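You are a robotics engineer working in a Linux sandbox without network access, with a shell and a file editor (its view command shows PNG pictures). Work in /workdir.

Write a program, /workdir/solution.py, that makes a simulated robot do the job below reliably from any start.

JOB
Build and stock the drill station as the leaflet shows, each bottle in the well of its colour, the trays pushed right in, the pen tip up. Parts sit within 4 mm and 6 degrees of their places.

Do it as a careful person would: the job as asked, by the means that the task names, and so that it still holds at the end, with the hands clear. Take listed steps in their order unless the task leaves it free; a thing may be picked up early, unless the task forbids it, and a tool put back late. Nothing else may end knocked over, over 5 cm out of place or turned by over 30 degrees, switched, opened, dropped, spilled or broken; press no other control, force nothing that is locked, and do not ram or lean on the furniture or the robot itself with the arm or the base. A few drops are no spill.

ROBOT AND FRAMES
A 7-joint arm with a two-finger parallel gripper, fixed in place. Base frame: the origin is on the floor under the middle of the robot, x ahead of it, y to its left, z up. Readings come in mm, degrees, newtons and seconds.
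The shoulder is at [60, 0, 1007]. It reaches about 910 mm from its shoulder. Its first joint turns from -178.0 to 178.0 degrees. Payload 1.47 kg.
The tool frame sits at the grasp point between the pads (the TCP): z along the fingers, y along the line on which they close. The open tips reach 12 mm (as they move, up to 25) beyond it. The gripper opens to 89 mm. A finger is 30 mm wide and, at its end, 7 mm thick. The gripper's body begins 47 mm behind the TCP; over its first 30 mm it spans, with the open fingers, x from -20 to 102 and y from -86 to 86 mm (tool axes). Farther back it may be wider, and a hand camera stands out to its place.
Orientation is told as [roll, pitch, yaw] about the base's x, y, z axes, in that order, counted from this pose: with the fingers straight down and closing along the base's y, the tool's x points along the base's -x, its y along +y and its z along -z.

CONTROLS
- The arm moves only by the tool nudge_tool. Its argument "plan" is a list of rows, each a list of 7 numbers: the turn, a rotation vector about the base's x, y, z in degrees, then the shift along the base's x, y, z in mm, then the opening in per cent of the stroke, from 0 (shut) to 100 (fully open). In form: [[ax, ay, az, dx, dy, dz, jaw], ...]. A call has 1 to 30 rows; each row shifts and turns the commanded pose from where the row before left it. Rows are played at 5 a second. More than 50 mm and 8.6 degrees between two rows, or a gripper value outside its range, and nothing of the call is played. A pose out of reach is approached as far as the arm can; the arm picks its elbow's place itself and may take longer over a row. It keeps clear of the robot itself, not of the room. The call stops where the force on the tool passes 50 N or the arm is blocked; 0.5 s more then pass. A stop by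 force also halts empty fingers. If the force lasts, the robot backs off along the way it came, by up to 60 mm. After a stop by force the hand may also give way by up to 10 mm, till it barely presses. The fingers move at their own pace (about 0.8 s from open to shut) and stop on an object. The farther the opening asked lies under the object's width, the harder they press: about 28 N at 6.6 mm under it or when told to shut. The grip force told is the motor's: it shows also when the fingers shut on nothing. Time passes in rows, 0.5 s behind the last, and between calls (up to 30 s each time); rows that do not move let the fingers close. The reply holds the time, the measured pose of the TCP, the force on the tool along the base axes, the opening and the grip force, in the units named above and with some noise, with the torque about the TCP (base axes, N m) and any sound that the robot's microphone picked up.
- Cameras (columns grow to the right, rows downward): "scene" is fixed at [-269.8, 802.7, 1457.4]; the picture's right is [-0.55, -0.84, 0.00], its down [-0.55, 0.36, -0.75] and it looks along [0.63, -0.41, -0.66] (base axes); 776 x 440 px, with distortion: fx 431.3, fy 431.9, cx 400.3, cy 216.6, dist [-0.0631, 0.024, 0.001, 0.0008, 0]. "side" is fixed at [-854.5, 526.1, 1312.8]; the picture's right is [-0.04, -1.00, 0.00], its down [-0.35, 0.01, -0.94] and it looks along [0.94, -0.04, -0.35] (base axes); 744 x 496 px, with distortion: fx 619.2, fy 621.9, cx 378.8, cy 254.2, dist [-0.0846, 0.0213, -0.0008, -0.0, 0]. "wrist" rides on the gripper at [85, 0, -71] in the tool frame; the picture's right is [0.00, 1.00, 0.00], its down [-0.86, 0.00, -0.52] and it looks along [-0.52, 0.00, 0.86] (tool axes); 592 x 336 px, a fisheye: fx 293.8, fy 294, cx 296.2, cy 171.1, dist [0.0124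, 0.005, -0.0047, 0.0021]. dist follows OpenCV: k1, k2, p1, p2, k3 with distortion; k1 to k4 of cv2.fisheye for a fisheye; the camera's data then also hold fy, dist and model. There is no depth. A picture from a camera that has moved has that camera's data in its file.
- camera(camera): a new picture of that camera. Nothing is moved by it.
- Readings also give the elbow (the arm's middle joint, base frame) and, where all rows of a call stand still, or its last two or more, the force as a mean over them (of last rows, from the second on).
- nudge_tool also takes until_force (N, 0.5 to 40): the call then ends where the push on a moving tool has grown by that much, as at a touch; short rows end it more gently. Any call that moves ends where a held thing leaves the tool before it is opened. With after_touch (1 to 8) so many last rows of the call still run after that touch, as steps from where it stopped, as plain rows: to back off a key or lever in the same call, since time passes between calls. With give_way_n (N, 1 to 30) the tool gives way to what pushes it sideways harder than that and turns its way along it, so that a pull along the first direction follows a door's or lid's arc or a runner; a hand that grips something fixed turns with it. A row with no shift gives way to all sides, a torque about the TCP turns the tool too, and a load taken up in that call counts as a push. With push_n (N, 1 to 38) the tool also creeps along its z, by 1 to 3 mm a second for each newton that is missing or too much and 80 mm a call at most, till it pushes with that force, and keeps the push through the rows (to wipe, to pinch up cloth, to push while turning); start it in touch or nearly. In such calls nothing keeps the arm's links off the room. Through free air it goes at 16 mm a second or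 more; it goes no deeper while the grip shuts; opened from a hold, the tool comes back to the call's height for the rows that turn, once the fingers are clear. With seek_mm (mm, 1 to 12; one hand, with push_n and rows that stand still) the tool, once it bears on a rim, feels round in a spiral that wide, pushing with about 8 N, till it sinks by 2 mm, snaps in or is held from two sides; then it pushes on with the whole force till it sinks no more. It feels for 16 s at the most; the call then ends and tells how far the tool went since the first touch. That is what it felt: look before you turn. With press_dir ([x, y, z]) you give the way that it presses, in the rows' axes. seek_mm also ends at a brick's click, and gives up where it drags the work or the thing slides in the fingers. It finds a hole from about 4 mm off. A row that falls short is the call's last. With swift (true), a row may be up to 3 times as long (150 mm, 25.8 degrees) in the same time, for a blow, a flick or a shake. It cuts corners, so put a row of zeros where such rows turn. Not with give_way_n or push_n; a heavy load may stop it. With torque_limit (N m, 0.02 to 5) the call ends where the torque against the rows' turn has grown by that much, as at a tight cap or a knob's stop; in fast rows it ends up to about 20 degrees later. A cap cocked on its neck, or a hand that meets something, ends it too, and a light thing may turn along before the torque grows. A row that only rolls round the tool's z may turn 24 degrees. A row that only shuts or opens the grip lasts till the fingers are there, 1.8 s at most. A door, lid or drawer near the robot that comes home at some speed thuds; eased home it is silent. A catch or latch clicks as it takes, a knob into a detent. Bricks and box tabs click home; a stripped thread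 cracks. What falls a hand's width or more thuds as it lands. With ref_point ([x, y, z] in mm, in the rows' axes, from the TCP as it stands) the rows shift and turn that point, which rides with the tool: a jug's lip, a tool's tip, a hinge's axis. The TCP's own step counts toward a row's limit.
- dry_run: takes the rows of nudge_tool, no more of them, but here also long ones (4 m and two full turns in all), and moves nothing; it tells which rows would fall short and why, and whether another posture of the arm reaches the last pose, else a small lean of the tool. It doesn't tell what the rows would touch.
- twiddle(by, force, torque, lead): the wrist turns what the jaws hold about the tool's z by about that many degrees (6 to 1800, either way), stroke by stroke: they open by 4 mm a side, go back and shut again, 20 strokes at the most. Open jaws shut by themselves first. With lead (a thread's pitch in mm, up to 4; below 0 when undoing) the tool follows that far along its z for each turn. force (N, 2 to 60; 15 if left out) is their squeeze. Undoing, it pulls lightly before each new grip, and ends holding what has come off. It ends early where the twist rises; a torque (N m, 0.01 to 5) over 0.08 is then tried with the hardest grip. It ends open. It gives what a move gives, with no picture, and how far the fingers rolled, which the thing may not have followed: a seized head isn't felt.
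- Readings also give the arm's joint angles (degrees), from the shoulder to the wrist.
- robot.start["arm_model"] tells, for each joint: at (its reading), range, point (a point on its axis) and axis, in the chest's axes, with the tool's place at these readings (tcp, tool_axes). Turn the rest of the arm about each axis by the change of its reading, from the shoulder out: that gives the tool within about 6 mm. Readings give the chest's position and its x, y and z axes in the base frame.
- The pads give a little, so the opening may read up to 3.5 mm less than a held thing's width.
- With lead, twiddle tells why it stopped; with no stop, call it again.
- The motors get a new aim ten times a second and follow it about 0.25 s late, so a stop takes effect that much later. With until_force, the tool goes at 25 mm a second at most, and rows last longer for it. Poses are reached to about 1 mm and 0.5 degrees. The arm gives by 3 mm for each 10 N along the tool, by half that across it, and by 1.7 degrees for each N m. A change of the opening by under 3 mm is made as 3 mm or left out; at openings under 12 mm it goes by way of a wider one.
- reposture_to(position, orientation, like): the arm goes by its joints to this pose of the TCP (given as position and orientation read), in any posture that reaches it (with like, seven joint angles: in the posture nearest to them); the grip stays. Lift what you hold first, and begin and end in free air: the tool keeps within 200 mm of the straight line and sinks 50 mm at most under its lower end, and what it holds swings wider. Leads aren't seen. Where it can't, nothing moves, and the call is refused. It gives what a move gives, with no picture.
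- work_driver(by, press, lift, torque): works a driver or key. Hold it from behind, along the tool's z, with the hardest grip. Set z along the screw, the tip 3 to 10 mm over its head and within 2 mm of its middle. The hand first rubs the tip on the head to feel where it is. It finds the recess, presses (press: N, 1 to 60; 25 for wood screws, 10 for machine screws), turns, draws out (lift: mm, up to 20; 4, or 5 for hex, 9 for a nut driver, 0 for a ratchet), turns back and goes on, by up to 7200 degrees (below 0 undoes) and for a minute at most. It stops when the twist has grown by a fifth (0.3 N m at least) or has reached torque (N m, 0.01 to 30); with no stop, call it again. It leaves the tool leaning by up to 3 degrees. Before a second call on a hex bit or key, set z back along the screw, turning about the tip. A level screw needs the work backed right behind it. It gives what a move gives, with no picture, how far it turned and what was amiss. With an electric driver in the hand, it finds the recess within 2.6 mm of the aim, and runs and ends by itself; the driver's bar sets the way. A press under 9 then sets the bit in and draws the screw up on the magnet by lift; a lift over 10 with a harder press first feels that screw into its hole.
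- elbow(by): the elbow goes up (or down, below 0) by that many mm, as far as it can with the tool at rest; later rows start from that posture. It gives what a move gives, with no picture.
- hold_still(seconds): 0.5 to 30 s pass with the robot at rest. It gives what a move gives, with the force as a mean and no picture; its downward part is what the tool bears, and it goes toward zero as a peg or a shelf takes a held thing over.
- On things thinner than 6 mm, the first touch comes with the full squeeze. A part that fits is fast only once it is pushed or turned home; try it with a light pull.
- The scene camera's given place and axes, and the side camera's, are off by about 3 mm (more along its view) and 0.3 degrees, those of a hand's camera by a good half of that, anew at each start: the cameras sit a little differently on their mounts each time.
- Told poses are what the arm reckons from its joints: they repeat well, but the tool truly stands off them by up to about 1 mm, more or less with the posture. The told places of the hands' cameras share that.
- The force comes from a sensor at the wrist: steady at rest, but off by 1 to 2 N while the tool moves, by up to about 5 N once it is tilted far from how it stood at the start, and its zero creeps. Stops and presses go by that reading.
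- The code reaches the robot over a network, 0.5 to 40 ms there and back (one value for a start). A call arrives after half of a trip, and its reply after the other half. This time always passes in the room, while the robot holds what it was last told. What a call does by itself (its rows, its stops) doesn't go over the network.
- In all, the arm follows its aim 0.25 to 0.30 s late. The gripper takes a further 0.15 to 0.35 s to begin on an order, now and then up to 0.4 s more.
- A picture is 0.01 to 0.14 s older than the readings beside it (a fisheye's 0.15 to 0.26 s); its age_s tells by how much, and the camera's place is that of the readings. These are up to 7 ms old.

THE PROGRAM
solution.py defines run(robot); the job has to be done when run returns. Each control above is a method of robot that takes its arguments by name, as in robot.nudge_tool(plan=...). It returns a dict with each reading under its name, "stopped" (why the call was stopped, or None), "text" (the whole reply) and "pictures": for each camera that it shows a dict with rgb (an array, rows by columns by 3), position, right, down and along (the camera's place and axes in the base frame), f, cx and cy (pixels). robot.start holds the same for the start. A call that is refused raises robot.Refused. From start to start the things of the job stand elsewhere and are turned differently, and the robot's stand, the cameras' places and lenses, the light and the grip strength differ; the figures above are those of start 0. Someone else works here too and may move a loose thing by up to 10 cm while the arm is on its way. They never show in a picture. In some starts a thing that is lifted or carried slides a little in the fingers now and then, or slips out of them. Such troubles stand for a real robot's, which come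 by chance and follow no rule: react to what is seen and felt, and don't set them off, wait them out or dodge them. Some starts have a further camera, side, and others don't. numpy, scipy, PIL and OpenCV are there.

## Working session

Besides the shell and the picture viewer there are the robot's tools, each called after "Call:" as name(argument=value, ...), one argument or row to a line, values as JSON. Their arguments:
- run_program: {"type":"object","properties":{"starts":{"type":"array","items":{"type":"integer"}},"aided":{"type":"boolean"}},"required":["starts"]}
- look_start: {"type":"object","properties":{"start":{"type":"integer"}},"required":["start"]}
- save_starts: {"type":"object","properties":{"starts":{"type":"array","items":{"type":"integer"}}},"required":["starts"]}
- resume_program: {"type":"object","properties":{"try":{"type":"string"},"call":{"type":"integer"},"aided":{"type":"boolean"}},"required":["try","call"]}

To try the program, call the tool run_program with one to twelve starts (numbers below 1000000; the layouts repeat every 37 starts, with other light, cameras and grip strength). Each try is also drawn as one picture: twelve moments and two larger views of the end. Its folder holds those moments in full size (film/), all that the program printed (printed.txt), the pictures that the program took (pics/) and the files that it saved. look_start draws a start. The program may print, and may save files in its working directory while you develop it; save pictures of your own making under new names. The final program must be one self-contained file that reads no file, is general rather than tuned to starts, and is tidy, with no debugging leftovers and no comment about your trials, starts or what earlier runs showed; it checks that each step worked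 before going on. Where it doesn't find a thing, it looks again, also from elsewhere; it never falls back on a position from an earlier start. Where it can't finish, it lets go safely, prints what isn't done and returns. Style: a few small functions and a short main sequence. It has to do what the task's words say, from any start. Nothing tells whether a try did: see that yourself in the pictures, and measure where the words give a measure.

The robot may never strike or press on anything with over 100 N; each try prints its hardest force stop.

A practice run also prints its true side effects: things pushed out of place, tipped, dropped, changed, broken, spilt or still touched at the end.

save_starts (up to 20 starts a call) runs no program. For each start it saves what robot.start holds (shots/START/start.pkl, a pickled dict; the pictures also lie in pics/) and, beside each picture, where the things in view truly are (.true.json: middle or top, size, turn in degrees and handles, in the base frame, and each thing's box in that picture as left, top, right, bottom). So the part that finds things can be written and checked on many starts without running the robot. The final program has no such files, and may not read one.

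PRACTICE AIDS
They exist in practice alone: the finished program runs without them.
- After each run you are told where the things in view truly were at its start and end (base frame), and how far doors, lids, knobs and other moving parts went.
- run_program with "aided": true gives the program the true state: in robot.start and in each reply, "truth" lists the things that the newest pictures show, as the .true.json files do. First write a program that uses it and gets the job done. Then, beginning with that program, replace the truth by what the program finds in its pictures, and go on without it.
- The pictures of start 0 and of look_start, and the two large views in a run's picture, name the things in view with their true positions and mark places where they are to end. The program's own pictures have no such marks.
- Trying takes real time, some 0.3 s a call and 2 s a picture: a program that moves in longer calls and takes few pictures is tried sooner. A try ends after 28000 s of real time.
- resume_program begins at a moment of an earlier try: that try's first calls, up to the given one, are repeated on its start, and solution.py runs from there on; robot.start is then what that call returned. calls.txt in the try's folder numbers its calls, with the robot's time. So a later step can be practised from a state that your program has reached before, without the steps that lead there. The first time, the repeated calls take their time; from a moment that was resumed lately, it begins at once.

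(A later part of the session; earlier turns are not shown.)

```bash
cd /workdir && cat src/g_job.py
```

```text
# ---------------------------------------------------------------- handling

TIPPING = 30.0      # a tray that stands out less than this lies safely on its rails
PROBES = np.vstack([(0, 0), circle(1.3, count=6), circle(2.6, count=6)[:, ::-1]])


def take(bench, part, plan):
    """Goes over the part, makes sure of its place, grips it and lifts it."""
    arm, grip, way = bench.arm, plan.grip, plan.taking
    arm.grip(way.opening)
    bench.travel(way.hover, plan.start)
    for height in (32, 6):
        pose, score = settle(part, part.pose, [bench.snap()], bench.scene(part), (5, 5, 1), 0.15)
        if score < CONFIRMED or norm((carry(pose, part.middle) - carry(part.pose, part.middle))[:2]) > 6:
            part.mirages.append(carry(part.pose, part.middle))
            raise Setback(f"the {part.name} is not where it was")
        part.pose, tool = pose, pose @ grip.tool
        arm.align(shift(z=arm.aim[2, 3] - tool[2, 3]) @ tool)
        if arm.glide(shift(z=height) @ tool, 4, until_force=5):
            raise Fumbled(f"the fingers met something at the {part.name}")
    if arm.glide(tool, 1, until_force=3) and arm.tool[2, 3] - tool[2, 3] > 4:
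        raise Fumbled(f"the fingers met something at the {part.name}")
    arm.grip(0)
    if not -4.5 < arm.opening - grip.width < 2:
        raise Fumbled(f"the fingers missed the {part.name}")
    astray = carry(inv(arm.tool), tool[:3, 3]) * (1, 0, 1)
    bench.held, bench.hold = part, shift(*astray) @ inv(grip.tool)
    bench.check(arm.advance(20 * UP, 3))
    bench.check(arm.glide(shift(z=way.rise) @ tool))


def rake(bench, part):
    """Draws a part that the fingers cannot get round into the open, with their tips behind it or on its top."""
    arm, (way, bite, stroke) = bench.arm, Planner(bench, part).raking()
    bench.travel(way.hover, way.postures[0][1])
    arm.grip(0)
    arm.align(way.hover)
    if not arm.glide(shift(z=10) @ way.tool, 5, until_force=4) and arm.advance(-26 * UP, 1, until_force=3):
        arm.advance(-bite * UP)
        if arm.advance(stroke, 2, until_force=2.5 if bite < 0 else 5):
            part.snags.append(unit(stroke))
    arm.advance(way.rise * UP, 10)
    part.lose(carry(part.pose, part.middle) + stroke)


def regauge(bench, view):
    """Measures how the part sits in the fingers; it may have slid or swivelled between the pads."""
    arm, part, scene = bench.arm, bench.held, bench.scene()
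    tips, expected = arm.tool @ shift(z=tip_reach(arm.opening) - 6), arm.tool @ bench.hold

    def tried(slide):
        pose, score = fit(part, tips @ slide @ inv(tips) @ expected, [view], scene, (3, 1, 3, 0.5, 4, 1.5), tips)
        offset, rotation = difference(tips, pose @ inv(expected) @ tips)
        if part.hollow:     # the edge of its floor is easily taken for its rim
            return pose, score - norm(offset) / 50 - norm(rotation) / 200 - 0.3 * overspill(part, pose, view)
        return pose, score - norm(offset / (50, 50, 50 if offset[2] > 0 else 250)) - norm(rotation) / 100

    pose, merit = tried(np.eye(4))
    slides = [] if part.hollow else [shift(*-drop * tips[2, :3] * (1, 0, 1)) for drop in range(3, 22, 3)]
    if merit < 0.7:
        slides += [turn(y=sign * swivel) for swivel in (3.5, 7, 10, 14, 22) for sign in (-1, 1)]
        slides += [shift(x, 0, z) for radius in (5, 10) for x, z in circle(radius, count=8)]
    pose, _ = max([(pose, max(merit + (0.03 if part.hollow else 0.07), 0.3)), *map(tried, slides)], key=score_of)
    if agreement(part, pose, [view], scene) > CONFIRMED:
        bench.hold = inv(arm.tool) @ pose


def line_up(bench, plan):
    """Takes a picture of the held part and the base; returns the lane, or raises if the plan no longer fits."""
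    view, middle = bench.snap(), bench.base.pose[:3, 3]
    bench.check_load()
    regauge(bench, view)
    if plan.seat.final and not track_base(bench, [view]):
        track_base(bench, bench.look(middle, 330) + bench.look(middle, 330, 30, 35), lost=True)
        raise Setback("the base is not where it was")
    offset, rotation = difference(plan.grip.tool, inv(bench.hold))
    if norm(offset) > 4.5 or norm(rotation) > 4:
        raise Setback(f"the {bench.held.name} has shifted in the fingers")
    return Lane(bench, plan)


class Lane:
    """The hand's last straight way, on which it brings a part into its seat."""

    def __init__(self, bench, plan):
        self.arm, self.seat, self.axes = bench.arm, plan.seat, bench.base.pose[:3, :3]
        self.home, self.out = bench.base.pose @ plan.goal @ inv(bench.hold), self.axes @ plan.seat.way_out
        self.idle = self.arm.force      # what the sensor reads while the hand touches nothing

    def at(self, distance, aside=(0, 0)):
        return shift(*self.axes @ (self.seat.short_by(distance) + (*aside, 0))) @ self.home

    def to_go(self):
        return (self.arm.tool[:3, 3] - self.home[:3, 3]) @ self.out

    def press(self, distance, stride, force):
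        """Goes on from where the hand is till so much is left to go; tells whether a touch stopped it."""
        return self.arm.advance((distance - self.to_go()) * self.out, stride, until_force=force)

    def ease(self):
        """Gives way a little to what pushes the part across the lane."""
        push = self.arm.force - self.idle
        across = push - (push @ self.out) * self.out
        if norm(across) > 0.8:
            self.arm.advance(unit(across))

    def enter(self):
        """Goes to the lane's mouth: over it first, then down."""
        mouth = self.at(self.seat.depth + 8)
        return (self.arm.glide(shift(z=self.arm.aim[2, 3] - mouth[2, 3]) @ mouth)
                or self.arm.glide(mouth, 5, until_force=6))

    def lower_in(self):
        """Lowers the part into its hole; where it bears on the rim, tries again a little to each side."""
        arm, depth = self.arm, self.seat.depth
        for aside in PROBES:
            arm.align(self.at(depth + 3, aside))
            if not (self.press(depth - 4.5, 0.7, 3) and self.press(depth - 4.5, 0.7, 3)):
                if self.press(-3, 1, 5) and self.to_go() > 2.5:
                    self.press(-3, 1, 8)
                return self.to_go() < depth / 2
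            if arm.opening < 2.5:
                break
        return False

    def slide_in(self):
        """Slides the part most of the way in over its rails, and lowers it onto them."""
        arm, depth = self.arm, self.seat.depth
        for aside in (0, -1, 1, -2, 2):
            arm.align(self.at(depth + 4, (aside, 0)))
            if not (self.press(depth - 10, 1, 3) and self.press(depth - 10, 1, 3)) or arm.opening < 2.5:
                break
        for stride, force in ((4, 3), (2, 3), (2, 4), (2, 5), (2, 5)):
            if 15 < self.to_go() < depth - 6 and self.press(10, stride, force):
                self.ease()
        if self.to_go() < TIPPING:
            arm.advance(-(self.seat.ride + 2) * UP, 0.5, until_force=2)
        return self.to_go() < TIPPING

    def sound(self):
        """Feels for the rim beside the hole; tells how much lower the part hangs than it was thought to."""
        self.arm.align(self.at(self.seat.depth + 28, (4, 4)))
        return self.to_go() - self.seat.depth if self.press(self.seat.depth - 6, 1, 3) else 0.0

    def push_home(self, end):
        """Pushes a tray right in with a corner of the shut fingers, till its handle ends at this point."""
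        arm, room = self.arm, min(self.to_go(), TIPPING) + 14
        corners = carry(self.at(0), np.array([(x, 0, tip_reach(0)) for x in span(30)]))
        self.home = shift(*end - min(corners, key=self.out.dot)) @ self.home
        arm.advance((room - self.to_go()) * self.out, 8)
        arm.grip(0)
        if arm.opening > 2.5:
            return arm.grip(arm.opening + 10)
        if not arm.glide(self.at(room - 4), 2, until_force=3):
            arm.align(arm.aim)
            if not (self.press(1, 1.5, 4) and self.press(1, 1.5, 4)):
                arm.align(self.at(0))

    def leave(self, rise):
        self.arm.advance(25 * self.out, 8)
        self.arm.advance(self.out * (60, 60, 0) + max(rise - 25 * self.out[2], 0) * UP)


def insert(bench, plan):
    """Brings the held part from over its seat into it; returns the lane by which the hand went."""
    arm, seat = bench.arm, plan.seat
    lane = line_up(bench, plan)
    stopped = lane.enter()
    bench.check(lane.to_go() > seat.depth + 28 and stopped)
    if not seat.depth:
        lane.press(-12, 1, 3)
        return lane
    if not stopped:
        lane = line_up(bench, plan)
        if lane.slide_in() if seat.ride else lane.lower_in():
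            return lane
    arm.advance((seat.depth + 8 + 20 * (not seat.ride) - lane.to_go()) * lane.out, 5)
    bench.check_load()
    if not seat.ride:
        sag = lane.sound()
        bench.hold = inv(arm.tool) @ shift(z=-sag) @ arm.tool @ bench.hold
    raise Setback(f"the {bench.held.name} does not go in")


def deliver(bench, plan):
    """Carries the held part to the plan's seat, puts it in and lets go."""
    arm, part, seat = bench.arm, bench.held, plan.seat
    bench.travel(plan.placing.hover, plan.end)
    lane = insert(bench, plan)
    bench.check_load()
    part.pose, bench.held = arm.tool @ bench.hold, None
    arm.grip(plan.placing.opening)
    if seat.ride:
        part.pose = bench.base.pose @ plan.goal
        lane.push_home(carry(part.pose, HANDLE_END))
    lane.leave(plan.placing.rise)
    if seat.final:
        bench.fitted.append(part)
    else:
        part.lose()


def push_again(bench, plan):
    """Comes back to a tray that still stands out."""
    lane = Lane(bench, plan)
    bench.arm.grip(0)
    bench.travel(plan.placing.hover, plan.end)
    bench.check(lane.enter())
    lane.push_home(carry(bench.base.pose @ plan.goal, HANDLE_END))
    lane.leave(plan.placing.rise)


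def misfit(bench, part, seat, views):
    """How far the views show the part off its seat, 1 being the tolerance; None if they do not show it there."""
    goal = min((bench.base.pose @ pose for pose in alike(part, seat.pose)), key=lambda pose: norm(pose - part.pose))
    guesses = [goal] + [shift(*bench.base.pose[:3, :3] @ seat.way_out * short) @ goal for short in (6, 12)]
    pose, score = best_fit(part, guesses, views, bench.scene(part), (3, 3, 2, 2, 2, 3), 0.7 if seat.ride else 0.5)
    if score < (SEEN + CONFIRMED) / 2:
        return None
    part.pose = pose
    return max(norm(carry(pose, part.middle) - carry(goal, part.middle)) / 4, norm(difference(goal, pose)[1]) / 6)


def confirm(bench, part, seat):
    """Like misfit, by a look from where the hand is and, if that leaves a doubt, from elsewhere."""
    views, off = [], None
    for how in (None, (230, 0, 40), (230, 120, 25), (230, -120, 25)):
        if off is None or off > 0.8:
            views = (views[1:] + bench.look(carry(part.pose, part.middle), *how)) if how else [bench.snap()]
            track_base(bench, views)
            off = misfit(bench, part, seat, views)
    return off


def recover(bench, part):
    """After a setback, brings the hand into free air; a part that it does not hold has to be looked for."""
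    arm = bench.arm
    if bench.held and arm.opening < 2.5:
        bench.held = None
        part.lose(arm.tool[:3, 3])
    elif not bench.held and part.pose is not None and part not in bench.fitted:
        part.lose()
    if not bench.held:
        arm.grip(max(arm.jaw, arm.opening + 10))
    arm.advance(max(bench.table[2, 3] + 190 - arm.tool[2, 3], 0) * UP, 10)


def seated(bench, part, plan):
    """Checks a part that was just put in; one that is off its seat or found elsewhere has to be taken again."""
    off, put = confirm(bench, part, plan.seat), part.pose
    if plan.seat.ride and off is not None and off > 0.8:
        push_again(bench, plan)
        off = confirm(bench, part, plan.seat)
        if off is not None and off > 1.3:
            bench.doubtful.append(part)
            return True
    if off is None and not find_again(bench, part.lose()):
        bench.doubtful.append(part)
        part.pose, off = put, 0
    if off is None or off > 1.3:
        bench.fitted.remove(part)
    return part in bench.fitted


def assemble(bench, part, seat, may_wait):
    """Brings one part into its seat, trying again after a setback; tells whether it is there.

    A part that may wait is left alone if it is hemmed in.
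    """
    fumbles, retries, bench.barred = 0, 0, []
    for _ in range(30):
        try:
            if part in bench.fitted:
                if seated(bench, part, plan):
                    return True
            elif bench.held:
                deliver(bench, plan := Planner(bench, part).onward(bench.hold, [plan.seat] if retries < 5 else []))
            elif part.pose is None and not find_again(bench, part):
                return False
            elif fumbles < 2 and (plan := Planner(bench, part).move(seat)):
                retries = 0
                take(bench, part, plan)
                deliver(bench, plan)
            elif may_wait:
                return False
            else:
                fumbles, bench.barred = 0, []
                rake(bench, part)
        except Setback as setback:
            print(setback)
            fumbles, retries = fumbles + isinstance(setback, Fumbled), retries + 1
            recover(bench, part)
            if part in bench.fitted and retries > 3:
                break
    if part not in bench.fitted:
        raise Setback(f"giving up at the {part.name}")
    bench.doubtful.append(part)
    return True


def put_down(bench):
    """Lets go of what the hand still holds: at a free place, or else straight below."""
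    try:
        deliver(bench, Planner(bench, bench.held).onward(bench.hold, []))
    except Setback:
        bench.arm.advance(-400 * UP, 10, until_force=4)
        bench.arm.grip(bench.arm.opening + 15)
        bench.arm.advance(100 * UP)


def leaflet_steps():
    """The leaflet's steps in their order, each a list of parts with their seats."""
    bottles = [(bottle_part(colour), Seat(shift(*well, -WELL_DEPTH), WELL_DEPTH)) for colour, well in WELLS.items()]
    sides = [(side_part("left side"), Seat(shift(-SIDE_X, TOWER_Y), TAB)),
             (side_part("right side"), Seat(shift(SIDE_X, TOWER_Y) @ turn(z=180), TAB))]
    back = back_part(), Seat(shift(0, BACK_Y), TAB)
    roof = roof_part(), Seat(shift(0, TOWER_Y, TOWER_HEIGHT), 8)
    trays = [(tray_part(colour), Seat(shift(0, BACK_Y - 4, top), 97, (0, -1, 0), 3))
             for colour, top in RAIL_TOPS.items()]
    pen = pen_part(), Seat(shift(*PEN_HOLE, -2.5), TAB)
    pot = pot_part(), Seat(shift(0, TOWER_Y, TOWER_HEIGHT + 8), 12)
    return [bottles, sides] + [[single] for single in (back, roof, *trays, pen, pot)]


def build(bench, steps):
    """Does the steps in order. Within one, a part that is hemmed in or not found waits for the others."""
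    for step in steps:
        waiting = [(part, seat) for part, seat in step if not assemble(bench, part, seat, may_wait=len(step) > 1)]
        for part, seat in waiting:
            if not assemble(bench, part, seat, may_wait=False):
                raise Setback(f"giving up at the {part.name}")
    bench.arm.advance(60 * UP)


def report(bench, parts):
    missing = [part.name for part in parts if part not in bench.fitted]
    unsure = [f"{part.name} (put in, but not seen in its seat)" for part in bench.fitted if part in bench.doubtful]
    print("not done:", ", ".join(missing + unsure) or "nothing")


def run(robot):
    bench, steps = Bench(robot), leaflet_steps()
    parts = [part for step in steps for part, _ in step]
    try:
        survey(bench, parts)
        build(bench, steps)
    except (Setback, robot.Refused) as setback:
        print(setback)
        if bench.held:
            put_down(bench)
    report(bench, parts)
```

Call:
resume_program(
  try="030_start208",
  call=524,
  aided=true,
)

```text
start 208: the program ran to its end; ended at 3652 s after 2096 calls; force stops 0; side effects: station back is still touched; picture: runs/031_start208/film.png
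truly, at the start (base frame, mm): station base middle [424.0, 488.0, 751.0], turned -45.0 degrees; railed tower side middle [597.0, 381.0, 806.0], turned -44.0 degrees; railed tower side middle [641.0, 340.0, 806.0], turned -44.0 degrees; tower back middle [689.0, 293.0, 801.0], turned -44.0 degrees; tower roof middle [522.0, 266.0, 756.0], turned -44.0 degrees; blue tower tray middle [299.0, 634.0, 752.0], turned 133.0 degrees; pink tower tray middle [94.0, 601.0, 752.0], turned -48.0 degrees; yellow tower tray middle [209.0, 705.0, 752.0], turned -48.0 degrees; teal tower tray middle [153.0, 535.0, 752.0], turned -48.0 degrees; red drill bottle middle [68.0, 685.0, 771.0], turned -48.0 degrees; orange drill bottle middle [591.0, 81.0, 771.0], turned -97.0 degrees; yellow drill bottle middle [168.0, 801.0, 771.0], turned -20.0 degrees; green drill bottle middle [499.0, 161.0, 771.0], turned -25.0 degrees; teal drill bottle middle [20.0, 666.0, 771.0], turned -42.0 degrees; blue drill bottle middle [687.0, 196.0, 771.0], turned -95.0 degrees; purple drill bottle middle [612.0, 228.0, 771.0], turned -44.0 degrees
truly, at the end (base frame, mm): station base middle [424.0, 488.0, 751.0], turned -45.0 degrees; railed tower side middle [440.0, 461.0, 806.0], turned 135.0 degrees; railed tower side middle [397.0, 504.0, 806.0], turned -45.0 degrees; tower back middle [699.0, 286.0, 922.0], turned 137.0 degrees; tower roof middle [523.0, 267.0, 756.0], turned -44.0 degrees; blue tower tray middle [299.0, 634.0, 752.0], turned 133.0 degrees; pink tower tray middle [94.0, 601.0, 752.0], turned -48.0 degrees; yellow tower tray middle [209.0, 705.0, 752.0], turned -48.0 degrees; teal tower tray middle [153.0, 535.0, 752.0], turned -48.0 degrees; red drill bottle middle [339.0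, 575.0, 771.0], turned -107.0 degrees; orange drill bottle middle [372.0, 543.0, 771.0], turned -114.0 degrees; yellow drill bottle middle [480.0, 436.0, 771.0], turned -140.0 degrees; green drill bottle middle [511.0, 404.0, 771.0], turned -83.0 degrees; teal drill bottle middle [309.0, 543.0, 771.0], turned 17.0 degrees; blue drill bottle middle [341.0, 511.0, 771.0], turned -55.0 degrees; purple drill bottle middle [448.0, 404.0, 771.0], turned -15.0 degrees
the back does not go in
the back does not go in
the back does not go in
the back slipped out of the fingers
the back does not go in
the back does not go in
the back does not go in
the back does not go in
the back does not go in
the back does not go in
the back slipped out of the fingers
the back does not go in
the back does not go in
the back does not go in
the back does not go in
the back does not go in
the back does not go in
the back does not go in
the back does not go in
the back does not go in
the back does not go in
the back does not go in
the back does not go in
the back does not go in
the back does not go in
the back does not go in

    ~~~~^^^^^^^^^^^^^^
  File "solution.py", line 1866, in body
    build(bench, [[s] for s in steps if s[0] not in bench.fitted])
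    ~~~~~^^^^^^^^^^^^^^^^^^^^^^^^^^^^^^^^^^^^^^^^^^^^^^^^^^^^^^^^^
  File "solution.py", line 1718, in build
    waiting = [(part, seat) for part, seat in step if not assemble(bench, part, seat, may_wait=len(step) > 1)]
                                                          ~~~~~~~~^^^^^^^^^^^^^^^^^^^^^^^^^^^^^^^^^^^^^^^^^^^
  File "solution.py", line 1686, in assemble
    raise Setback(f"giving up at the {part.name}")
<run_path>.Setback: giving up at the back
```

```bash
cd /workdir && grep -E "SETBACK|RAKE|PLAN|search|regauge" runs/031_start208/log.txt | head -70 | cut -c1-220; cat lg.sh; cat src/z_debug.py
```

```text
 680.0  search back 3 ([330.8, 49.6, 1.3], 'yaw -178 tilt 3.8 score 0.56')
 693.6  search back 3 ([315.1, 66.1, 12.5], 'yaw -1 tilt 108.9 score 0.70')
 693.6 PLAN back PARK[70.0, -135.0, -19.0]up0.0 lean 16/35 cost 26.6 w 56.0 [22.0, 51.0, 3.0, 65.0, 11.0, 53.0, -37.0] [32.0, 14.0, 4.0, 123.0, 41.0, 57.0, -127.0]
 783.8  search back 3 ([69.1, -135.2, -19.0], 'yaw -122 tilt 90.0 score 0.82')
 783.8 PLAN back PARK[30.0, -96.0, -19.0]up0.0 lean 0/0 cost 20.8 w 56.0 [56.0, 10.0, -0.0, 124.0, -0.0, 46.0, -78.0] [-5.0, 13.0, 57.0, 135.0, -17.0, 40.0, -160.0]
 843.4  search back 3 ([30.2, -95.9, -19.0], 'yaw -122 tilt 90.0 score 0.79')
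 843.4 PLAN back PARK[331.0, 50.0, 1.0]up1.0 lean 45/48 cost 30.1 w 56.0 [59.0, 14.0, 1.0, 160.0, 17.0, -39.0, -3.0] [8.0, 40.0, 1.0, 81.0, -122.0, -34.0, -80.0]
 991.1 SETBACK the back does not go in
1090.6 SETBACK the back does not go in
1187.3 SETBACK the back does not go in
1196.5 SETBACK the back slipped out of the fingers
1212.8  search back 3 ([301.6, 96.8, 2.6], 'yaw 1 tilt 100.8 score 0.74')
1254.4  search back 3 ([301.7, 97.0, 2.3], 'yaw 1 tilt 100.7 score 0.75')
1254.4 PLAN back PARK[-10.0, -135.0, -19.0]up0.0 lean 40/50 cost 39.1 w 56.0 [16.0, 64.0, 11.0, 48.0, 33.0, 62.0, -76.0] [74.0, 23.0, -3.0, 110.0, -43.0, 78.0, 138.0]
1353.3  search back 3 ([-8.4, -134.0, -19.0], 'yaw 74 tilt 90.0 score 0.80')
1353.3 PLAN back PARK[30.0, -96.0, -19.0]up0.0 lean 0/0 cost 20.2 w 56.0 [48.0, 8.0, -0.0, 126.0, -0.0, 46.0, 93.0] [131.0, 40.0, -82.0, 131.0, 51.0, 55.0, 151.0]
1417.7  search back 3 ([30.4, -95.9, -19.0], 'yaw -123 tilt 90.0 score 0.78')
1417.7 PLAN back PARK[331.0, 50.0, 1.0]up1.0 lean 45/48 cost 30.1 w 56.0 [59.0, 14.0, 1.0, 160.0, 17.0, -39.0, -3.0] [8.0, 40.0, 1.0, 81.0, -122.0, -34.0, -80.0]
1563.1 SETBACK the back does not go in
1659.6 SETBACK the back does not go in
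1765.0 SETBACK the back does not go in
1860.6 SETBACK the back does not go in
1962.2 SETBACK the back does not go in
2056.3 SETBACK the back does not go in
2153.4 SETBACK the back slipped out of the fingers
2169.7  search back 3 ([303.9, 19.1, 5.5], 'yaw -178 tilt 100.4 score 0.77')
2169.7 PLAN back PARK[331.0, 50.0, 1.0]up1.0 lean 56/48 cost 26.0 w 56.0 [-12.0, 52.0, 16.0, 92.0, -106.0, -40.0, 45.0] [8.0, 40.0, 1.0, 81.0, -122.0, -34.0, -80.0]
2319.7 SETBACK the back does not go in
2411.5 SETBACK the back does not go in
2506.4 SETBACK the back does not go in
2606.8 SETBACK the back does not go in
2703.1 SETBACK the back does not go in
2801.6 SETBACK the back does not go in
2894.6 SETBACK the back does not go in
2986.9 SETBACK the back does not go in
3074.5 SETBACK the back does not go in
3170.2 SETBACK the back does not go in
3268.2 SETBACK the back does not go in
3368.7 SETBACK the back does not go in
3461.1 SETBACK the back does not go in
3556.2 SETBACK the back does not go in
3649.6 SETBACK the back does not go in
3652.4 SETBACK giving up at the back
#!/bin/bash
# lg.sh run from to
awk -v a=$2 -v b=$3 '$1+0>=a && $1+0<=b && $1 ~ /^[0-9.]+$/ && $2!="END"' runs/$1/log.txt | sed -E 's/, /,/g; s/\.0([],])/\1/g; s/ +/ /g' | cut -c1-${4:-170}


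# ================= development hooks
import pickle, sys, traceback
_L = open("log.txt", "w"); _S = []; _B = [None]; _T = [0.0]
def log(*a):
    _L.write("%6.1f " % _T[0] + " ".join(str(x) for x in a) + "\n"); _L.flush()
def r1(v, n=1): return np.round(np.asarray(v, float), n).tolist()
def loc(P):
    b = _B[0].base.pose
    return r1((inv(b) @ P)[:3, 3]) if b is not None else r1(P[:3, 3])
_note = Arm.note
def note(self, reply, aim=None):
    _T[0] = reply["time_s"]; self.reply = reply
    t = reply["text"]
    for line in t.split("\n"):
        if any(k in line.lower() for k in ("sound", "heard", "thud", "click", "seek", "short", "left the")): log("   TEXT", line[:250])
    return _note(self, reply, aim)
Arm.note = note
def _wrap_move(name):
    f = getattr(Arm, name)
    def g(self, *a, **k):
        before = self.tool
        r = f(self, *a, **k)
        tool = a[0] if name == "glide" else (a[1] if len(a) > 1 else None)
        e = difference(inv(_B[0].base.pose) @ tool, inv(_B[0].base.pose) @ self.tool) if tool is not None else ([], [])
        log("  ", name, loc(self.tool), "err", r1(e[0]), r1(e[1]), "F", r1(self.force), "w", self.opening,
            "J" + str(r1(self.joints, 0)) + (" dJ %.0f" % abs(self.joints - a[0]).max()) if name == "swing" else "J%d,%d" % (self.joints[4], self.joints[6]), k.get("until_force", ""), (r or "").replace("stopped in row", "STOP")[:60].split(": the force on the tool changed")[0])
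        return r
    setattr(Arm, name, g)
_wrap_move("glide"); _wrap_move("swing")
_grip = Arm.grip
def grip(self, o):
    _grip(self, o); log("   grip", round(o, 1), "->", self.opening, self.reply["grasp_force"], "F", r1(self.force))
Arm.grip = grip
_init = Bench.__init__
def init(self, robot):
    _init(self, robot); _B[0] = self
    pickle.dump({k: robot.start[k] for k in ("arm_model", "chest position")}, open("start.pkl", "wb"))
Bench.__init__ = init
_snap = Bench.snap
def snap(self):
    v = _snap(self); v.n = len(_S)
    _S.append(dict(tool=self.arm.tool, opening=self.arm.opening, mount=self.mount, balance=self.balance, held=self.held and self.held.name, hold=self.hold,
                   poses={t.name: t.pose for t in self.things}, cam={k: x for k, x in v.lens.items() if k != "rgb"}, fits=[], why=sys._getframe(1).f_code.co_name))
    pickle.dump(_S, open("states.pkl", "wb"))
    return v
Bench.snap = snap
_fit = fit
def fit(part, guess, views, *a, **k):
    pose, score = _fit(part, guess, views, *a, **k)
    who = sys._getframe(1).f_code.co_name
    if who == "best_fit": who = sys._getframe(2).f_code.co_name
    if who not in ("search", "settle", "grounded", "calibrate", "<listcomp>", "<genexpr>", "<lambda>") and hasattr(views[0], "n"):
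        b = _B[0].base.pose; d = difference(inv(b) @ guess @ shift(*part.middle), inv(b) @ pose @ shift(*part.middle))
        if who != "tried" or sys._getframe(2).f_code.co_name == "regauge" and (not _S[views[-1].n]["fits"] or score > max(f[3] for f in _S[views[-1].n]["fits"]) + .03): log(" fit", who, part.name, "pic", views[-1].n, "score %.2f" % score, "d", r1(d[0]), r1(d[1]))
        _S[views[-1].n]["fits"].append((part.name, guess, pose, score))
    return pose, score
_settle = settle
def settle(part, guess, views, *a, **k):
    pose, score = _settle(part, guess, views, *a, **k)
    if sys._getframe(1).f_code.co_name == "take":
        b = _B[0].base.pose; d = difference(inv(b) @ guess @ shift(*part.middle), inv(b) @ pose @ shift(*part.middle))
        log(" fit take", part.name, "pic", views[-1].n, "score %.2f" % score, "d", r1(d[0]), r1(d[1]))
        _S[views[-1].n]["fits"].append((part.name, guess, pose, score))
    return pose, score
_search = Bench.search
def search(self, part, views, *a, **k):
    r = _search(self, part, views, *a, **k)
    log(" search", part.name, len(views), r and (loc(part.pose), "yaw %.0f tilt %.1f score %.2f" % (np.degrees(np.arctan2(*(inv(self.base.pose) @ part.pose)[1::-1, 1])) - 90,
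        angle(part.pose[:3, 2], np.array([0, 0, 1.])), agreement(part, part.pose, views, self.scene(part)))))
    return r
Bench.search = search
_move = Planner.move
def move(self, seat):
    p = _move(self, seat); part = self.part
    if p: log("PLAN", part.name, "" if p.seat is seat else "PARK" + str(r1(p.goal[:3, 3], 0)) + "up%.1f" % p.goal[2, 2], "lean %.0f/%.0f cost %.1f w %.1f" % (lean(p.taking.tool), lean(p.placing.tool), p.cost, p.grip.width), r1(p.start, 0), r1(p.end, 0))
    else: log("PLAN none", part.name)
    return p
Planner.move = move
_onward = Planner.onward
def onward(self, hold, seats):
    p = _onward(self, hold, seats)
    log("ONWARD", "final" if p.seat.final else "PARK", r1(p.goal[:3, 3]), "lean %.0f" % lean(p.placing.tool))
    return p
Planner.onward = onward
_raking = Planner.raking
def raking(self):
    r = _raking(self); log("RAKE", self.part.name, loc(r[0].tool), r[1], r1(self.station[:3, :3].T @ r[2])); return r
Planner.raking = raking
_misfit = misfit
def misfit(bench, part, seat, views):
    r = _misfit(bench, part, seat, views); log("MISFIT", part.name, r and round(r, 2), loc(part.pose)); return r
_call = None
_run0 = run
def run(robot):
    class Spy:
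        def __getattr__(self, k): return getattr(robot, k)
        def camera(self, **k):
            r = robot.camera(**k); T = r.get("truth") or []; _TR.append(T); pickle.dump(_TR, open("truth.pkl", "wb")); return r
    _run0(Spy())
_TR = []
for _n in ("lower_in", "slide_in"):
    def _g(self, f=getattr(Lane, _n), n=_n):
        t = _T[0]; r = f(self); log("INSERT", n, r, "to go %.1f" % self.to_go(), "took %.0f" % (_T[0] - t)); return r
    setattr(Lane, _n, _g)
_sb = Setback.__init__
def sb(self, *a):
    _sb(self, *a); log("SETBACK", *a)
Setback.__init__ = sb
_run = run
def run(robot):
    try:
        _run(robot)
    except Exception:
        log(traceback.format_exc()); print(traceback.format_exc()[-600:])
    b = _B[0]
    for t in b.things:
        if t.pose is not None: log("END", t.name, loc(t.pose))
    log("BASE", r1(b.base.pose[:3, 3]))
    pickle.dump(_S, open("states.pkl", "wb"))
```

View /workdir/runs/031_start208/film.png

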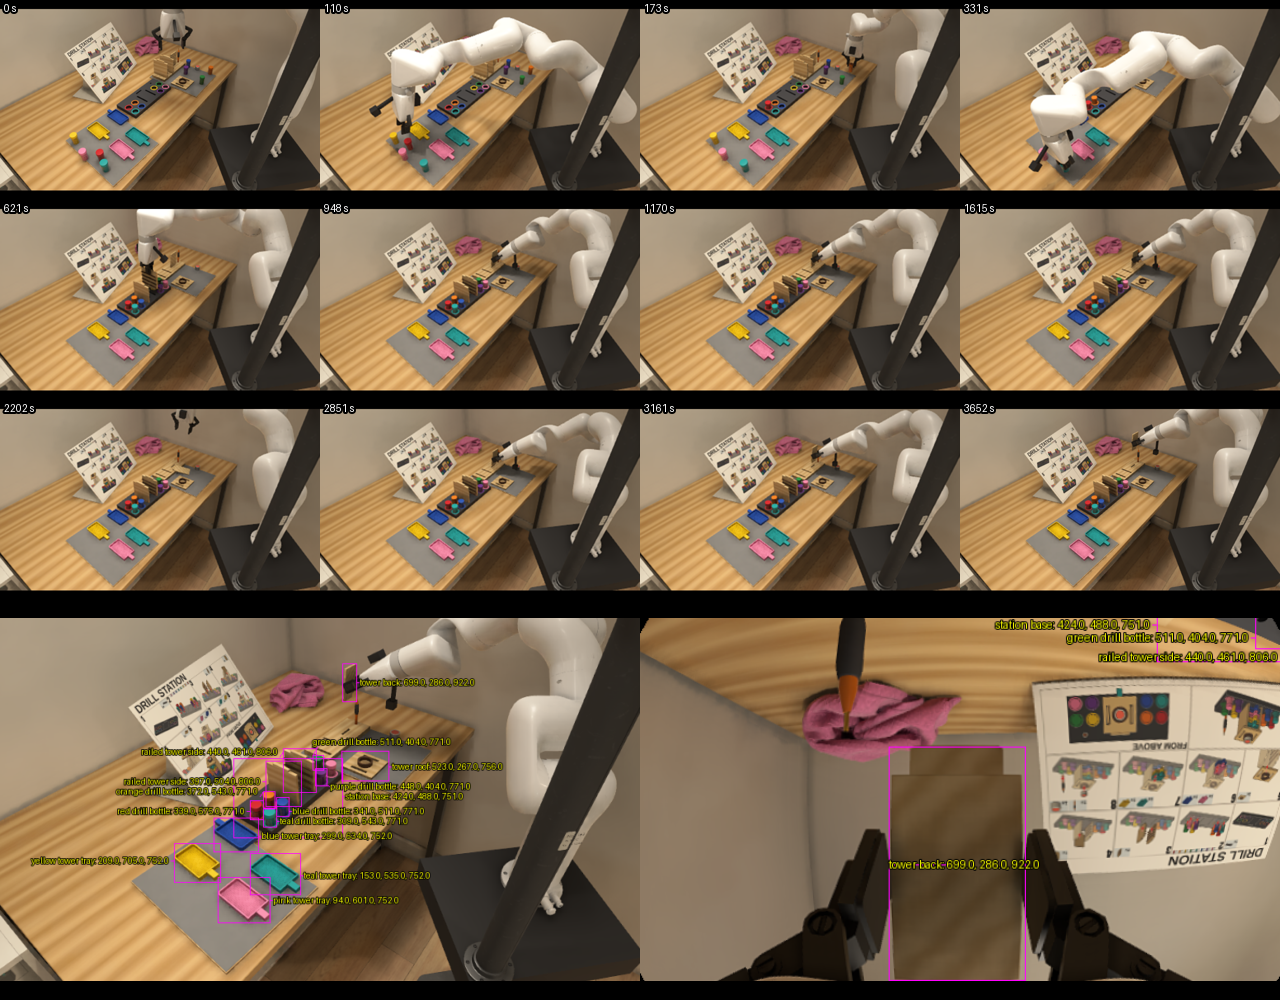

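```bash
cd /workdir && ./lg.sh 031_start208 843 1095 150 | grep -v "^[0-9. ]* swing" | head -120
```

```text
 843.4 search back 3 ([30.2,-95.9,-19],'yaw -122 tilt 90.0 score 0.79')
 843.4 PLAN back PARK[331,50,1]up1.0 lean 45/48 cost 30.1 w 56.0 [59,14,1,160,17,-39,-3] [8,40,1,81,-122,-34,-80]
 854.3 grip 72 -> 72.0 0.1 F [-0.2,0,0.1]
 862.3 fit take back pic 18 score 0.76 d [-0,-0.8,-0.4] [0,0,-0]
 863.1 glide [30.4,-146.1,65.6] err [0.4,0.2,0.4] [0.2,-0.2,-0] F [1.5,-0.3,-0.5] w 72.0 J18,-3 
 865.3 glide [30.3,-146,37.3] err [0.2,0.3,0.5] [0.2,-0.2,-0.1] F [1.3,-0.4,-0.6] w 72.0 J15,-1 5 
 866.1 fit take back pic 19 score 0.83 d [0,-0.1,-0.3] [-0,0,-0]
 866.9 glide [30.2,-146.1,37.4] err [0.2,0.3,0.6] [0.2,-0.2,-0.1] F [1.4,-0.5,-0.6] w 72.0 J15,-1 
 869.7 glide [30,-146.8,9.9] err [-0,-0.4,-0.6] [-0.2,0.2,-0.1] F [1.3,-0.5,-0.7] w 72.0 J13,0 5 
 871.7 glide [30,-146.4,4.2] err [-0,-0,-0.3] [-0.1,0.2,-0.1] F [1.4,-0.4,-0.6] w 72.0 J13,0 3 
 873.4 grip 0 -> 56.1 27.5 F [1.7,-0.8,2.4]
 875.4 glide [29.7,-147,24.7] err [-0.3,-0.6,0.2] [0,0.2,-0.2] F [1.4,-0.4,-1] w 56.1 J14,0 
 876.4 glide [29.7,-147,64.4] err [-0.3,-0.6,-0.1] [-0.1,0.2,-0.2] F [1.4,-0.5,-1.1] w 56.1 J17,-3 
 892.2 fit tried back pic 20 score 0.82 d [-0,-0.7,-1.5] [-0.3,-0.1,0.1]
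 893.2 glide [333.8,22.4,157.9] err [0,-0.5,0.3] [-0.1,-0.1,0.1] F [1.5,-0.5,-1] w 56.1 J-120,-81 
 897.3 glide [333,23.3,72.9] err [-0.7,0.4,0.8] [-0,-0.1,0.1] F [1.5,-0.4,-1] w 56.1 J-111,-103 6 
 898.1 fit tried back pic 21 score 0.82 d [-0,-0.1,-0.1] [0.3,0,-0]
 899.1 glide [333.3,23.1,67.8] err [-0.4,0.1,0.5] [0.2,-0.1,0.2] F [1.5,-0.4,-1] w 56.1 J-110,-104 
 904.0 glide [334.6,23.3,63.9] err [0.9,0.2,4.9] [-0.1,-0.5,-0.4] F [1.7,-0.2,0] w 56.1 J-110,-105 3 STOP 9
 905.7 glide [334.7,23.5,63.9] err [0.1,0.2,4.1] [0,0,0] F [1.7,0,0.1] w 56.1 J-110,-104 3 STOP 6
 906.4 glide [333.9,22.7,66.9] err [-1.2,-0.4,-0.4] [0,0.3,0.2] F [1.7,-0.3,-0.9] w 56.1 J-110,-103 
 909.8 glide [335.2,23.6,64.1] err [0.2,0.5,4.7] [0,0.2,0.1] F [1.7,-0.4,0.1] w 56.1 J-110,-103 3 STOP 10
 911.6 glide [335.4,23.8,64.1] err [0.1,0.1,4.3] [0,0,0] F [1.6,-0.3,0.2] w 56.1 J-110,-103 3 STOP 6
 912.5 glide [334.7,23.4,66.8] err [0.3,-0.8,-0.5] [0.2,-0.2,0.1] F [2,-0.5,-0.9] w 56.1 J-110,-105 
 915.9 glide [334.2,24.3,63.9] err [-0.2,0.1,4.4] [0.3,-0.1,0.1] F [1.7,-0.5,0.1] w 56.1 J-109,-105 3 STOP 11
 917.5 glide [334.2,24.5,63.9] err [0,0.3,4.1] [0,0,0] F [1.7,-0.4,0.2] w 56.1 J-109,-105 3 STOP 5
 918.2 glide [333.3,24,66.9] err [0.2,-0.2,-0.4] [-0.4,-0,-0.4] F [1.8,-0.2,-1.3] w 56.1 J-110,-102 
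 920.8 glide [333.2,24.1,64.1] err [0.1,-0.1,3.9] [-0.2,-0.3,-0.4] F [1.4,-0.5,0.3] w 56.1 J-109,-104 3 STOP 10
 922.3 glide [333.5,24.2,64.3] err [0.4,0.1,4.5] [-0.3,0.3,-0] F [1.6,-0.3,0.1] w 56.1 J-110,-102 3 STOP 5
 923.0 glide [331.5,23.1,67.4] err [-1,0.1,0.1] [0.2,0,0.1] F [2,-0.5,-1.1] w 56.1 J-109,-105 
 927.5 glide [332.5,23.5,64.1] err [0.1,0.4,5.1] [-0.2,-0.3,0.1] F [1.9,-0.5,-0.4] w 56.1 J-109,-105 3 STOP 7
 928.9 glide [332.6,23.7,64] err [0.1,0.2,4.2] [0.1,-0,-0] F [2,-0.6,0.1] w 56.1 J-109,-105 3 STOP 5
 929.7 glide [333.1,20.9,67.1] err [0,-1,-0.2] [-0.1,0.3,0.1] F [1.6,-0.4,-1.2] w 56.1 J-109,-104 
 934.0 glide [332.8,22.8,64.1] err [-0.3,0.9,4.7] [0.2,-0.1,-0] F [1.7,-0.4,-0.1] w 56.1 J-109,-106 3 STOP 9
 935.5 glide [333.2,22.7,64] err [0.4,-0.1,4.2] [0,-0,0.1] F [1.5,-0.5,0.1] w 56.1 J-109,-106 3 STOP 5
 936.3 glide [334.4,21.5,66.8] err [-0,-0.4,-0.5] [-0.5,0.1,0] F [1.7,-0.6,-1.1] w 56.1 J-110,-102 
 940.9 glide [334.7,22.8,64.3] err [0.3,0.8,4.9] [-0.3,0.1,-0.4] F [1.7,-0.2,-0.1] w 56.1 J-109,-104 3 STOP 9
 942.4 glide [334.8,22.8,64.3] err [0.1,-0,4.5] [0,0,0] F [1.8,-0.4,0.2] w 56.1 J-109,-104 3 STOP 5
 943.4 glide [333.2,25.9,67] err [-0.6,0.3,-0.3] [-0.1,-0.3,0.2] F [1.6,-0.3,-0.8] w 56.1 J-109,-103 
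 946.5 glide [334.2,25,63.9] err [0.5,-0.6,3.8] [0,-0.3,0.1] F [1.6,-0.5,0] w 56.1 J-109,-105 3 STOP 9
 948.2 glide [334.3,25.2,63.9] err [0.1,0.2,4.1] [0,0,0] F [1.5,-0.5,0.1] w 56.1 J-109,-105 3 STOP 6
 948.9 glide [335.1,24.3,66.7] err [-0.9,-0,-0.6] [0.1,0.3,0.1] F [1.7,-0.4,-1.2] w 56.1 J-109,-103 
 953.7 glide [336.5,25,63.9] err [0.5,0.7,3.8] [0.4,-0.1,0.1] F [1.8,-0.3,-0.2] w 56.1 J-108,-106 3 STOP 9
 955.4 glide [336.4,24.9,63.9] err [-0.1,-0.1,4.1] [0,0,0] F [1.9,-0.5,-0.1] w 56.1 J-108,-106 3 STOP 6
 956.1 glide [336,21.1,66.7] err [0,-0.6,-0.6] [-0.4,0,0.2] F [1.6,-0.3,-1] w 56.1 J-110,-103 
 959.2 glide [335.9,22.1,64.2] err [-0.1,0.3,4.1] [-0.3,0,0.2] F [1.8,-0.4,-0.2] w 56.1 J-109,-104 3 STOP 9
 960.6 glide [336,22.1,64.2] err [0.1,0.1,4.4] [0,0,0] F [1.8,-0.4,0] w 56.1 J-109,-104 3 STOP 5
 961.4 glide [334.2,19.2,65.5] err [0.5,-1.2,-1.8] [0.1,-0.1,-0.4] F [1.7,-0.3,-1] w 56.1 J-107,-108 
 967.6 glide [334,19.7,64.2] err [0.3,-0.7,4.6] [0.1,0.3,0.2] F [1.8,-0.2,-0.2] w 56.1 J-108,-106 3 STOP 9
 969.0 glide [334.3,19.7,64.2] err [0.3,-0,4.4] [-0.1,-0.2,-0] F [1.8,-0.9,-0.2] w 56.1 J-108,-107 3 STOP 4
 969.8 glide [331.2,21.8,67] err [-0.3,0.1,-0.3] [0,0.1,-0.4] F [1.7,-0.3,-1.5] w 56.1 J-107,-106 
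 972.0 glide [331.5,22.4,64.1] err [-0,0.6,4] [0.1,0.1,-0.4] F [1.7,-0.4,-0.3] w 56.1 J-107,-107 3 STOP 8
 973.4 glide [331.6,22.6,64] err [0.1,0.1,4.2] [0,0,0] F [1.7,-0.5,-0.1] w 56.1 J-107,-107 3 STOP 4
 974.2 glide [330.7,23.9,67] err [-0.8,-0.5,-0.3] [-0.4,-0.3,0.2] F [1.4,-0.5,-1.1] w 56.1 J-109,-104 
 978.2 glide [331.2,24.7,64] err [-0.3,0.3,4.3] [0.1,0.1,0.1] F [1.8,-0.4,-0.5] w 56.1 J-108,-106 3 STOP 10
 979.8 glide [331.3,24.9,64] err [0.1,0.2,4.2] [0,0,0] F [1.8,-0.3,0] w 56.1 J-108,-106 3 STOP 5
 979.8 INSERT lower_in False to go 12.7 took 82
 981.5 glide [331.3,24.6,92.7] err [0,-0.3,0.4] [-0,-0.1,0] F [1.9,-0.5,-0.8] w 56.1 J-111,-98 
 982.3 glide [337.7,26.1,92.1] err [-0,-1,-0.2] [-0.4,-0.3,0.2] F [1.3,-0.3,-1.2] w 56.1 J-112,-95 
 991.1 glide [337.7,27.9,64] err [-0,0.9,4.8] [0.1,0.1,0.1] F [1.7,0,0] w 56.1 J-108,-103 3 STOP 30
 991.1 SETBACK the back does not go in
 993.9 glide [337.6,26.9,168] err [-0.1,-1,0] [-0.1,0,0] F [1.5,-0.3,-1.2] w 56.1 J-119,-78 
 993.9 ONWARD PARK [330.8,49.6,1.3] lean 48
 995.7 fit tried back pic 22 score 0.87 d [-0,-0.5,-0.7] [-1,-0.1,0.1]
 996.6 glide [333.6,23.3,159.2] err [-0.1,-0.1,0.2] [-0.3,-0.1,0.1] F [1.4,-0.5,-1] w 56.1 J-119,-82 
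1000.8 glide [333.9,23.3,72.8] err [0.1,-0.1,0.5] [0.1,0.1,0.1] F [1.6,-0.4,-1.2] w 56.1 J-109,-106 6 
1001.6 fit tried back pic 23 score 0.87 d [0.2,0.4,0] [0.1,0,-0.1]
1002.5 glide [333.9,23.4,67.6] err [0.3,0.4,0.2] [0.2,0.2,0.2] F [1.7,-0.5,-1.7] w 56.1 J-109,-107 
1005.4 glide [333.8,23.6,63.6] err [0.3,0.6,4] [0.2,0.2,0.2] F [1.7,-0.4,-0.2] w 56.1 J-109,-109 3 STOP 12
1006.8 glide [333.8,23.5,63.6] err [-0.1,-0.1,3.7] [0,0,0] F [1.7,-0.4,-0.2] w 56.1 J-109,-109 3 STOP 4
1007.6 glide [334.7,21.9,67.6] err [-0.2,-1.1,0.2] [-0.2,-0.1,-0.4] F [1.7,-0.4,-1.3] w 56.1 J-109,-107 
1012.4 glide [335.2,22.6,63.6] err [0.4,-0.4,4.4] [0.2,0.1,-0.4] F [1.6,-0.3,-0.3] w 56.1 J-108,-110 3 STOP 10
1014.1 glide [335.4,22.8,63.6] err [0.1,0.1,3.7] [0,-0,0.1] F [1.5,-0.4,0] w 56.1 J-108,-110 3 STOP 6
1014.9 glide [334.4,23.9,66.9] err [0.2,-0.2,-0.5] [-0.2,-0.2,0.1] F [1.4,-0.7,-0.8] w 56.1 J-109,-107 
1017.8 glide [333.8,24.7,63.8] err [-0.4,0.6,3.5] [-0.1,-0.2,0.1] F [1.8,-0.2,-0.1] w 56.1 J-108,-108 3 STOP 11
1019.5 glide [333.9,24.8,63.7] err [0.1,0.1,3.8] [0,0,0] F [1.6,0,0] w 56.1 J-108,-108 3 STOP 6
1020.5 glide [332.6,22.8,67.2] err [-0.3,-1.3,-0.2] [0.1,0,0.1] F [1.8,-0.1,-1.2] w 56.1 J-108,-109 
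1023.6 glide [333.4,24,63.6] err [0.5,-0.1,3.5] [0.2,0.1,0.1] F [1.5,-0.2,-0.1] w 56.1 J-108,-109 3 STOP 9
1025.0 glide [333.5,24.1,63.6] err [0.1,0.1,3.7] [0,0,0] F [1.8,-0.3,-0.1] w 56.1 J-108,-109 3 STOP 5
1025.8 glide [332.2,22.7,66.5] err [-0.1,-0.3,-0.9] [-0.6,0.2,-0.4] F [1.6,-0.6,-1.2] w 56.1 J-108,-106 
1030.8 glide [332.6,23.4,63.5] err [0.4,0.4,3.9] [0.2,0,0] F [1.6,-0.4,-0.6] w 56.1 J-108,-110 3 STOP 11
1032.2 glide [332.7,23.5,63.5] err [0.1,0.1,3.6] [0,0.1,0.1] F [1.7,-0.3,-0.3] w 56.1 J-107,-110 3 STOP 5
1033.0 glide [333.4,20.9,67.1] err [0.5,-0.9,-0.3] [-0.3,-0.2,-0.4] F [1.6,-0.3,-0.9] w 56.1 J-108,-109 
1037.9 glide [333.5,21.4,63.5] err [0.6,-0.5,3.7] [-0.2,-0.2,0.1] F [1.6,-0.5,-0.1] w 56.1 J-108,-109 3 STOP 10
1039.4 glide [333.6,21.4,63.5] err [0.1,0.1,3.6] [0,0,0] F [1.6,-0.4,0] w 56.1 J-108,-109 3 STOP 5
1040.2 glide [333,22.1,67] err [-1.2,0.2,-0.4] [0.1,0,-0.4] F [1.6,-0.5,-1.1] w 56.1 J-107,-110 
1043.5 glide [334.7,21.8,63.6] err [0.5,-0.1,3.7] [0.1,-0,0.1] F [1.6,-0.3,-0.5] w 56.1 J-107,-110 3 STOP 10
1044.9 glide [334.8,21.9,63.6] err [0.1,0.1,3.7] [0.1,-0,-0] F [1.9,-0.2,-0.2] w 56.1 J-107,-110 3 STOP 4
1045.7 glide [333.7,24.9,67.5] err [0.1,-0.7,0.1] [-0.2,-0.1,0.1] F [1.9,-0.5,-0.4] w 56.1 J-108,-107 
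1048.4 glide [333.2,26.1,63.7] err [-0.4,0.5,3.9] [-0.2,-0.1,-0.1] F [1.4,-0.5,-0.4] w 56.1 J-108,-108 3 STOP 7
1049.9 glide [333.3,26.2,63.7] err [0.1,0.1,3.8] [0,0,0] F [1.6,-0.1,0] w 56.1 J-108,-108 3 STOP 5
1050.7 glide [335.9,24.3,66.5] err [0.1,-0,-0.9] [0.1,0.2,-0] F [1.6,-0.4,-1] w 56.1 J-108,-108 
1054.8 glide [335.8,24.6,63.8] err [0,0.3,4] [-0.2,-0.1,-0.1] F [1.7,-0.4,-0.2] w 56.1 J-108,-108 3 STOP 10
1056.3 glide [336,24.7,63.8] err [0.2,0.1,3.9] [0,0,0] F [1.7,-0.5,0.2] w 56.1 J-108,-108 3 STOP 5
1057.1 glide [334.5,21.3,67.2] err [-1.3,-0.4,-0.2] [-0.1,0,0.2] F [1,0.3,-0.3] w 56.1 J-108,-108 
1061.1 glide [336.6,22.2,63.6] err [0.8,0.5,3.8] [0.1,0.2,-0.1] F [1.7,-0.4,-0.2] w 56.1 J-107,-110 3 STOP 9
1062.5 glide [336.8,22.3,63.6] err [0.1,0.1,3.7] [-0,0,-0.1] F [1.8,-0.4,-0.1] w 56.1 J-107,-110 3 STOP 5
1063.3 glide [332.6,19.9,66.9] err [-0.9,-0.5,-0.5] [-0.3,-0.1,-0.2] F [1.8,-0.3,-1] w 56.1 J-107,-109 
1066.9 glide [333,20.4,63.5] err [-0.5,0.1,3.3] [0.1,0.1,0.3] F [1.7,-0.4,-0.4] w 56.1 J-107,-111 3 STOP 11
1068.3 glide [333.1,20.5,63.5] err [0.1,0.1,3.6] [0,0,0] F [1.5,-0.4,-0.2] w 56.1 J-107,-111 3 STOP 5
1069.1 glide [331.8,21.1,67.6] err [0.5,-0.5,0.2] [-0.3,-0.2,-0.2] F [1.1,-0.5,-1.1] w 56.1 J-107,-109 
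1072.3 glide [331.8,21.7,63.8] err [0.5,0,4.4] [0.2,0,-0.2] F [1.5,-0.4,-0.2] w 56.1 J-106,-112 3 STOP 10
1073.8 glide [331.8,21.7,63.8] err [0,0,3.9] [0,0,0] F [1.5,-0.2,0.2] w 56.1 J-106,-112 3 STOP 5
1074.6 glide [331,24.5,66.3] err [-0.3,0.2,-1.1] [-0.3,-0.3,0.4] F [1.4,-0.4,-1] w 56.1 J-107,-108 
1079.6 glide [331.1,24.4,63.6] err [-0.2,0.1,3.8] [0.1,0,-0.2] F [1.7,-0.3,-0.2] w 56.1 J-106,-111 3 STOP 10
1081.4 glide [331.1,24.5,63.6] err [0.1,0.1,3.7] [0.1,-0,-0] F [1.7,-0.3,0.3] w 56.1 J-106,-111 3 STOP 6
1081.4 INSERT lower_in False to go 12.2 took 80
1083.2 glide [331.1,24,92.5] err [-0.1,-0.5,0.1] [-0.5,-0.3,0.1] F [1.7,-0.5,-0.9] w 56.1 J-109,-101 
1084.1 glide [337.5,26.4,92.3] err [-0,-0.5,-0.1] [-0.3,-0.1,0.4] F [1.6,-0.9,-0.7] w 56.1 J-111,-98 
1090.6 glide [337.4,27,63.7] err [-0.2,0,5.3] [-0.3,-0.2,0.3] F [1.5,-0.5,-0.2] w 56.1 J-108,-107 3 STOP 29
1090.6 SETBACK the back does not go in
1093.3 glide [337.7,26.4,168.5] err [0.4,-0.6,0.5] [0,0,0] F [1.4,-0.4,-1.2] w 56.1 J-119,-80 
1093.3 ONWARD PARK [330.8,49.6,1.3] lean 49
```

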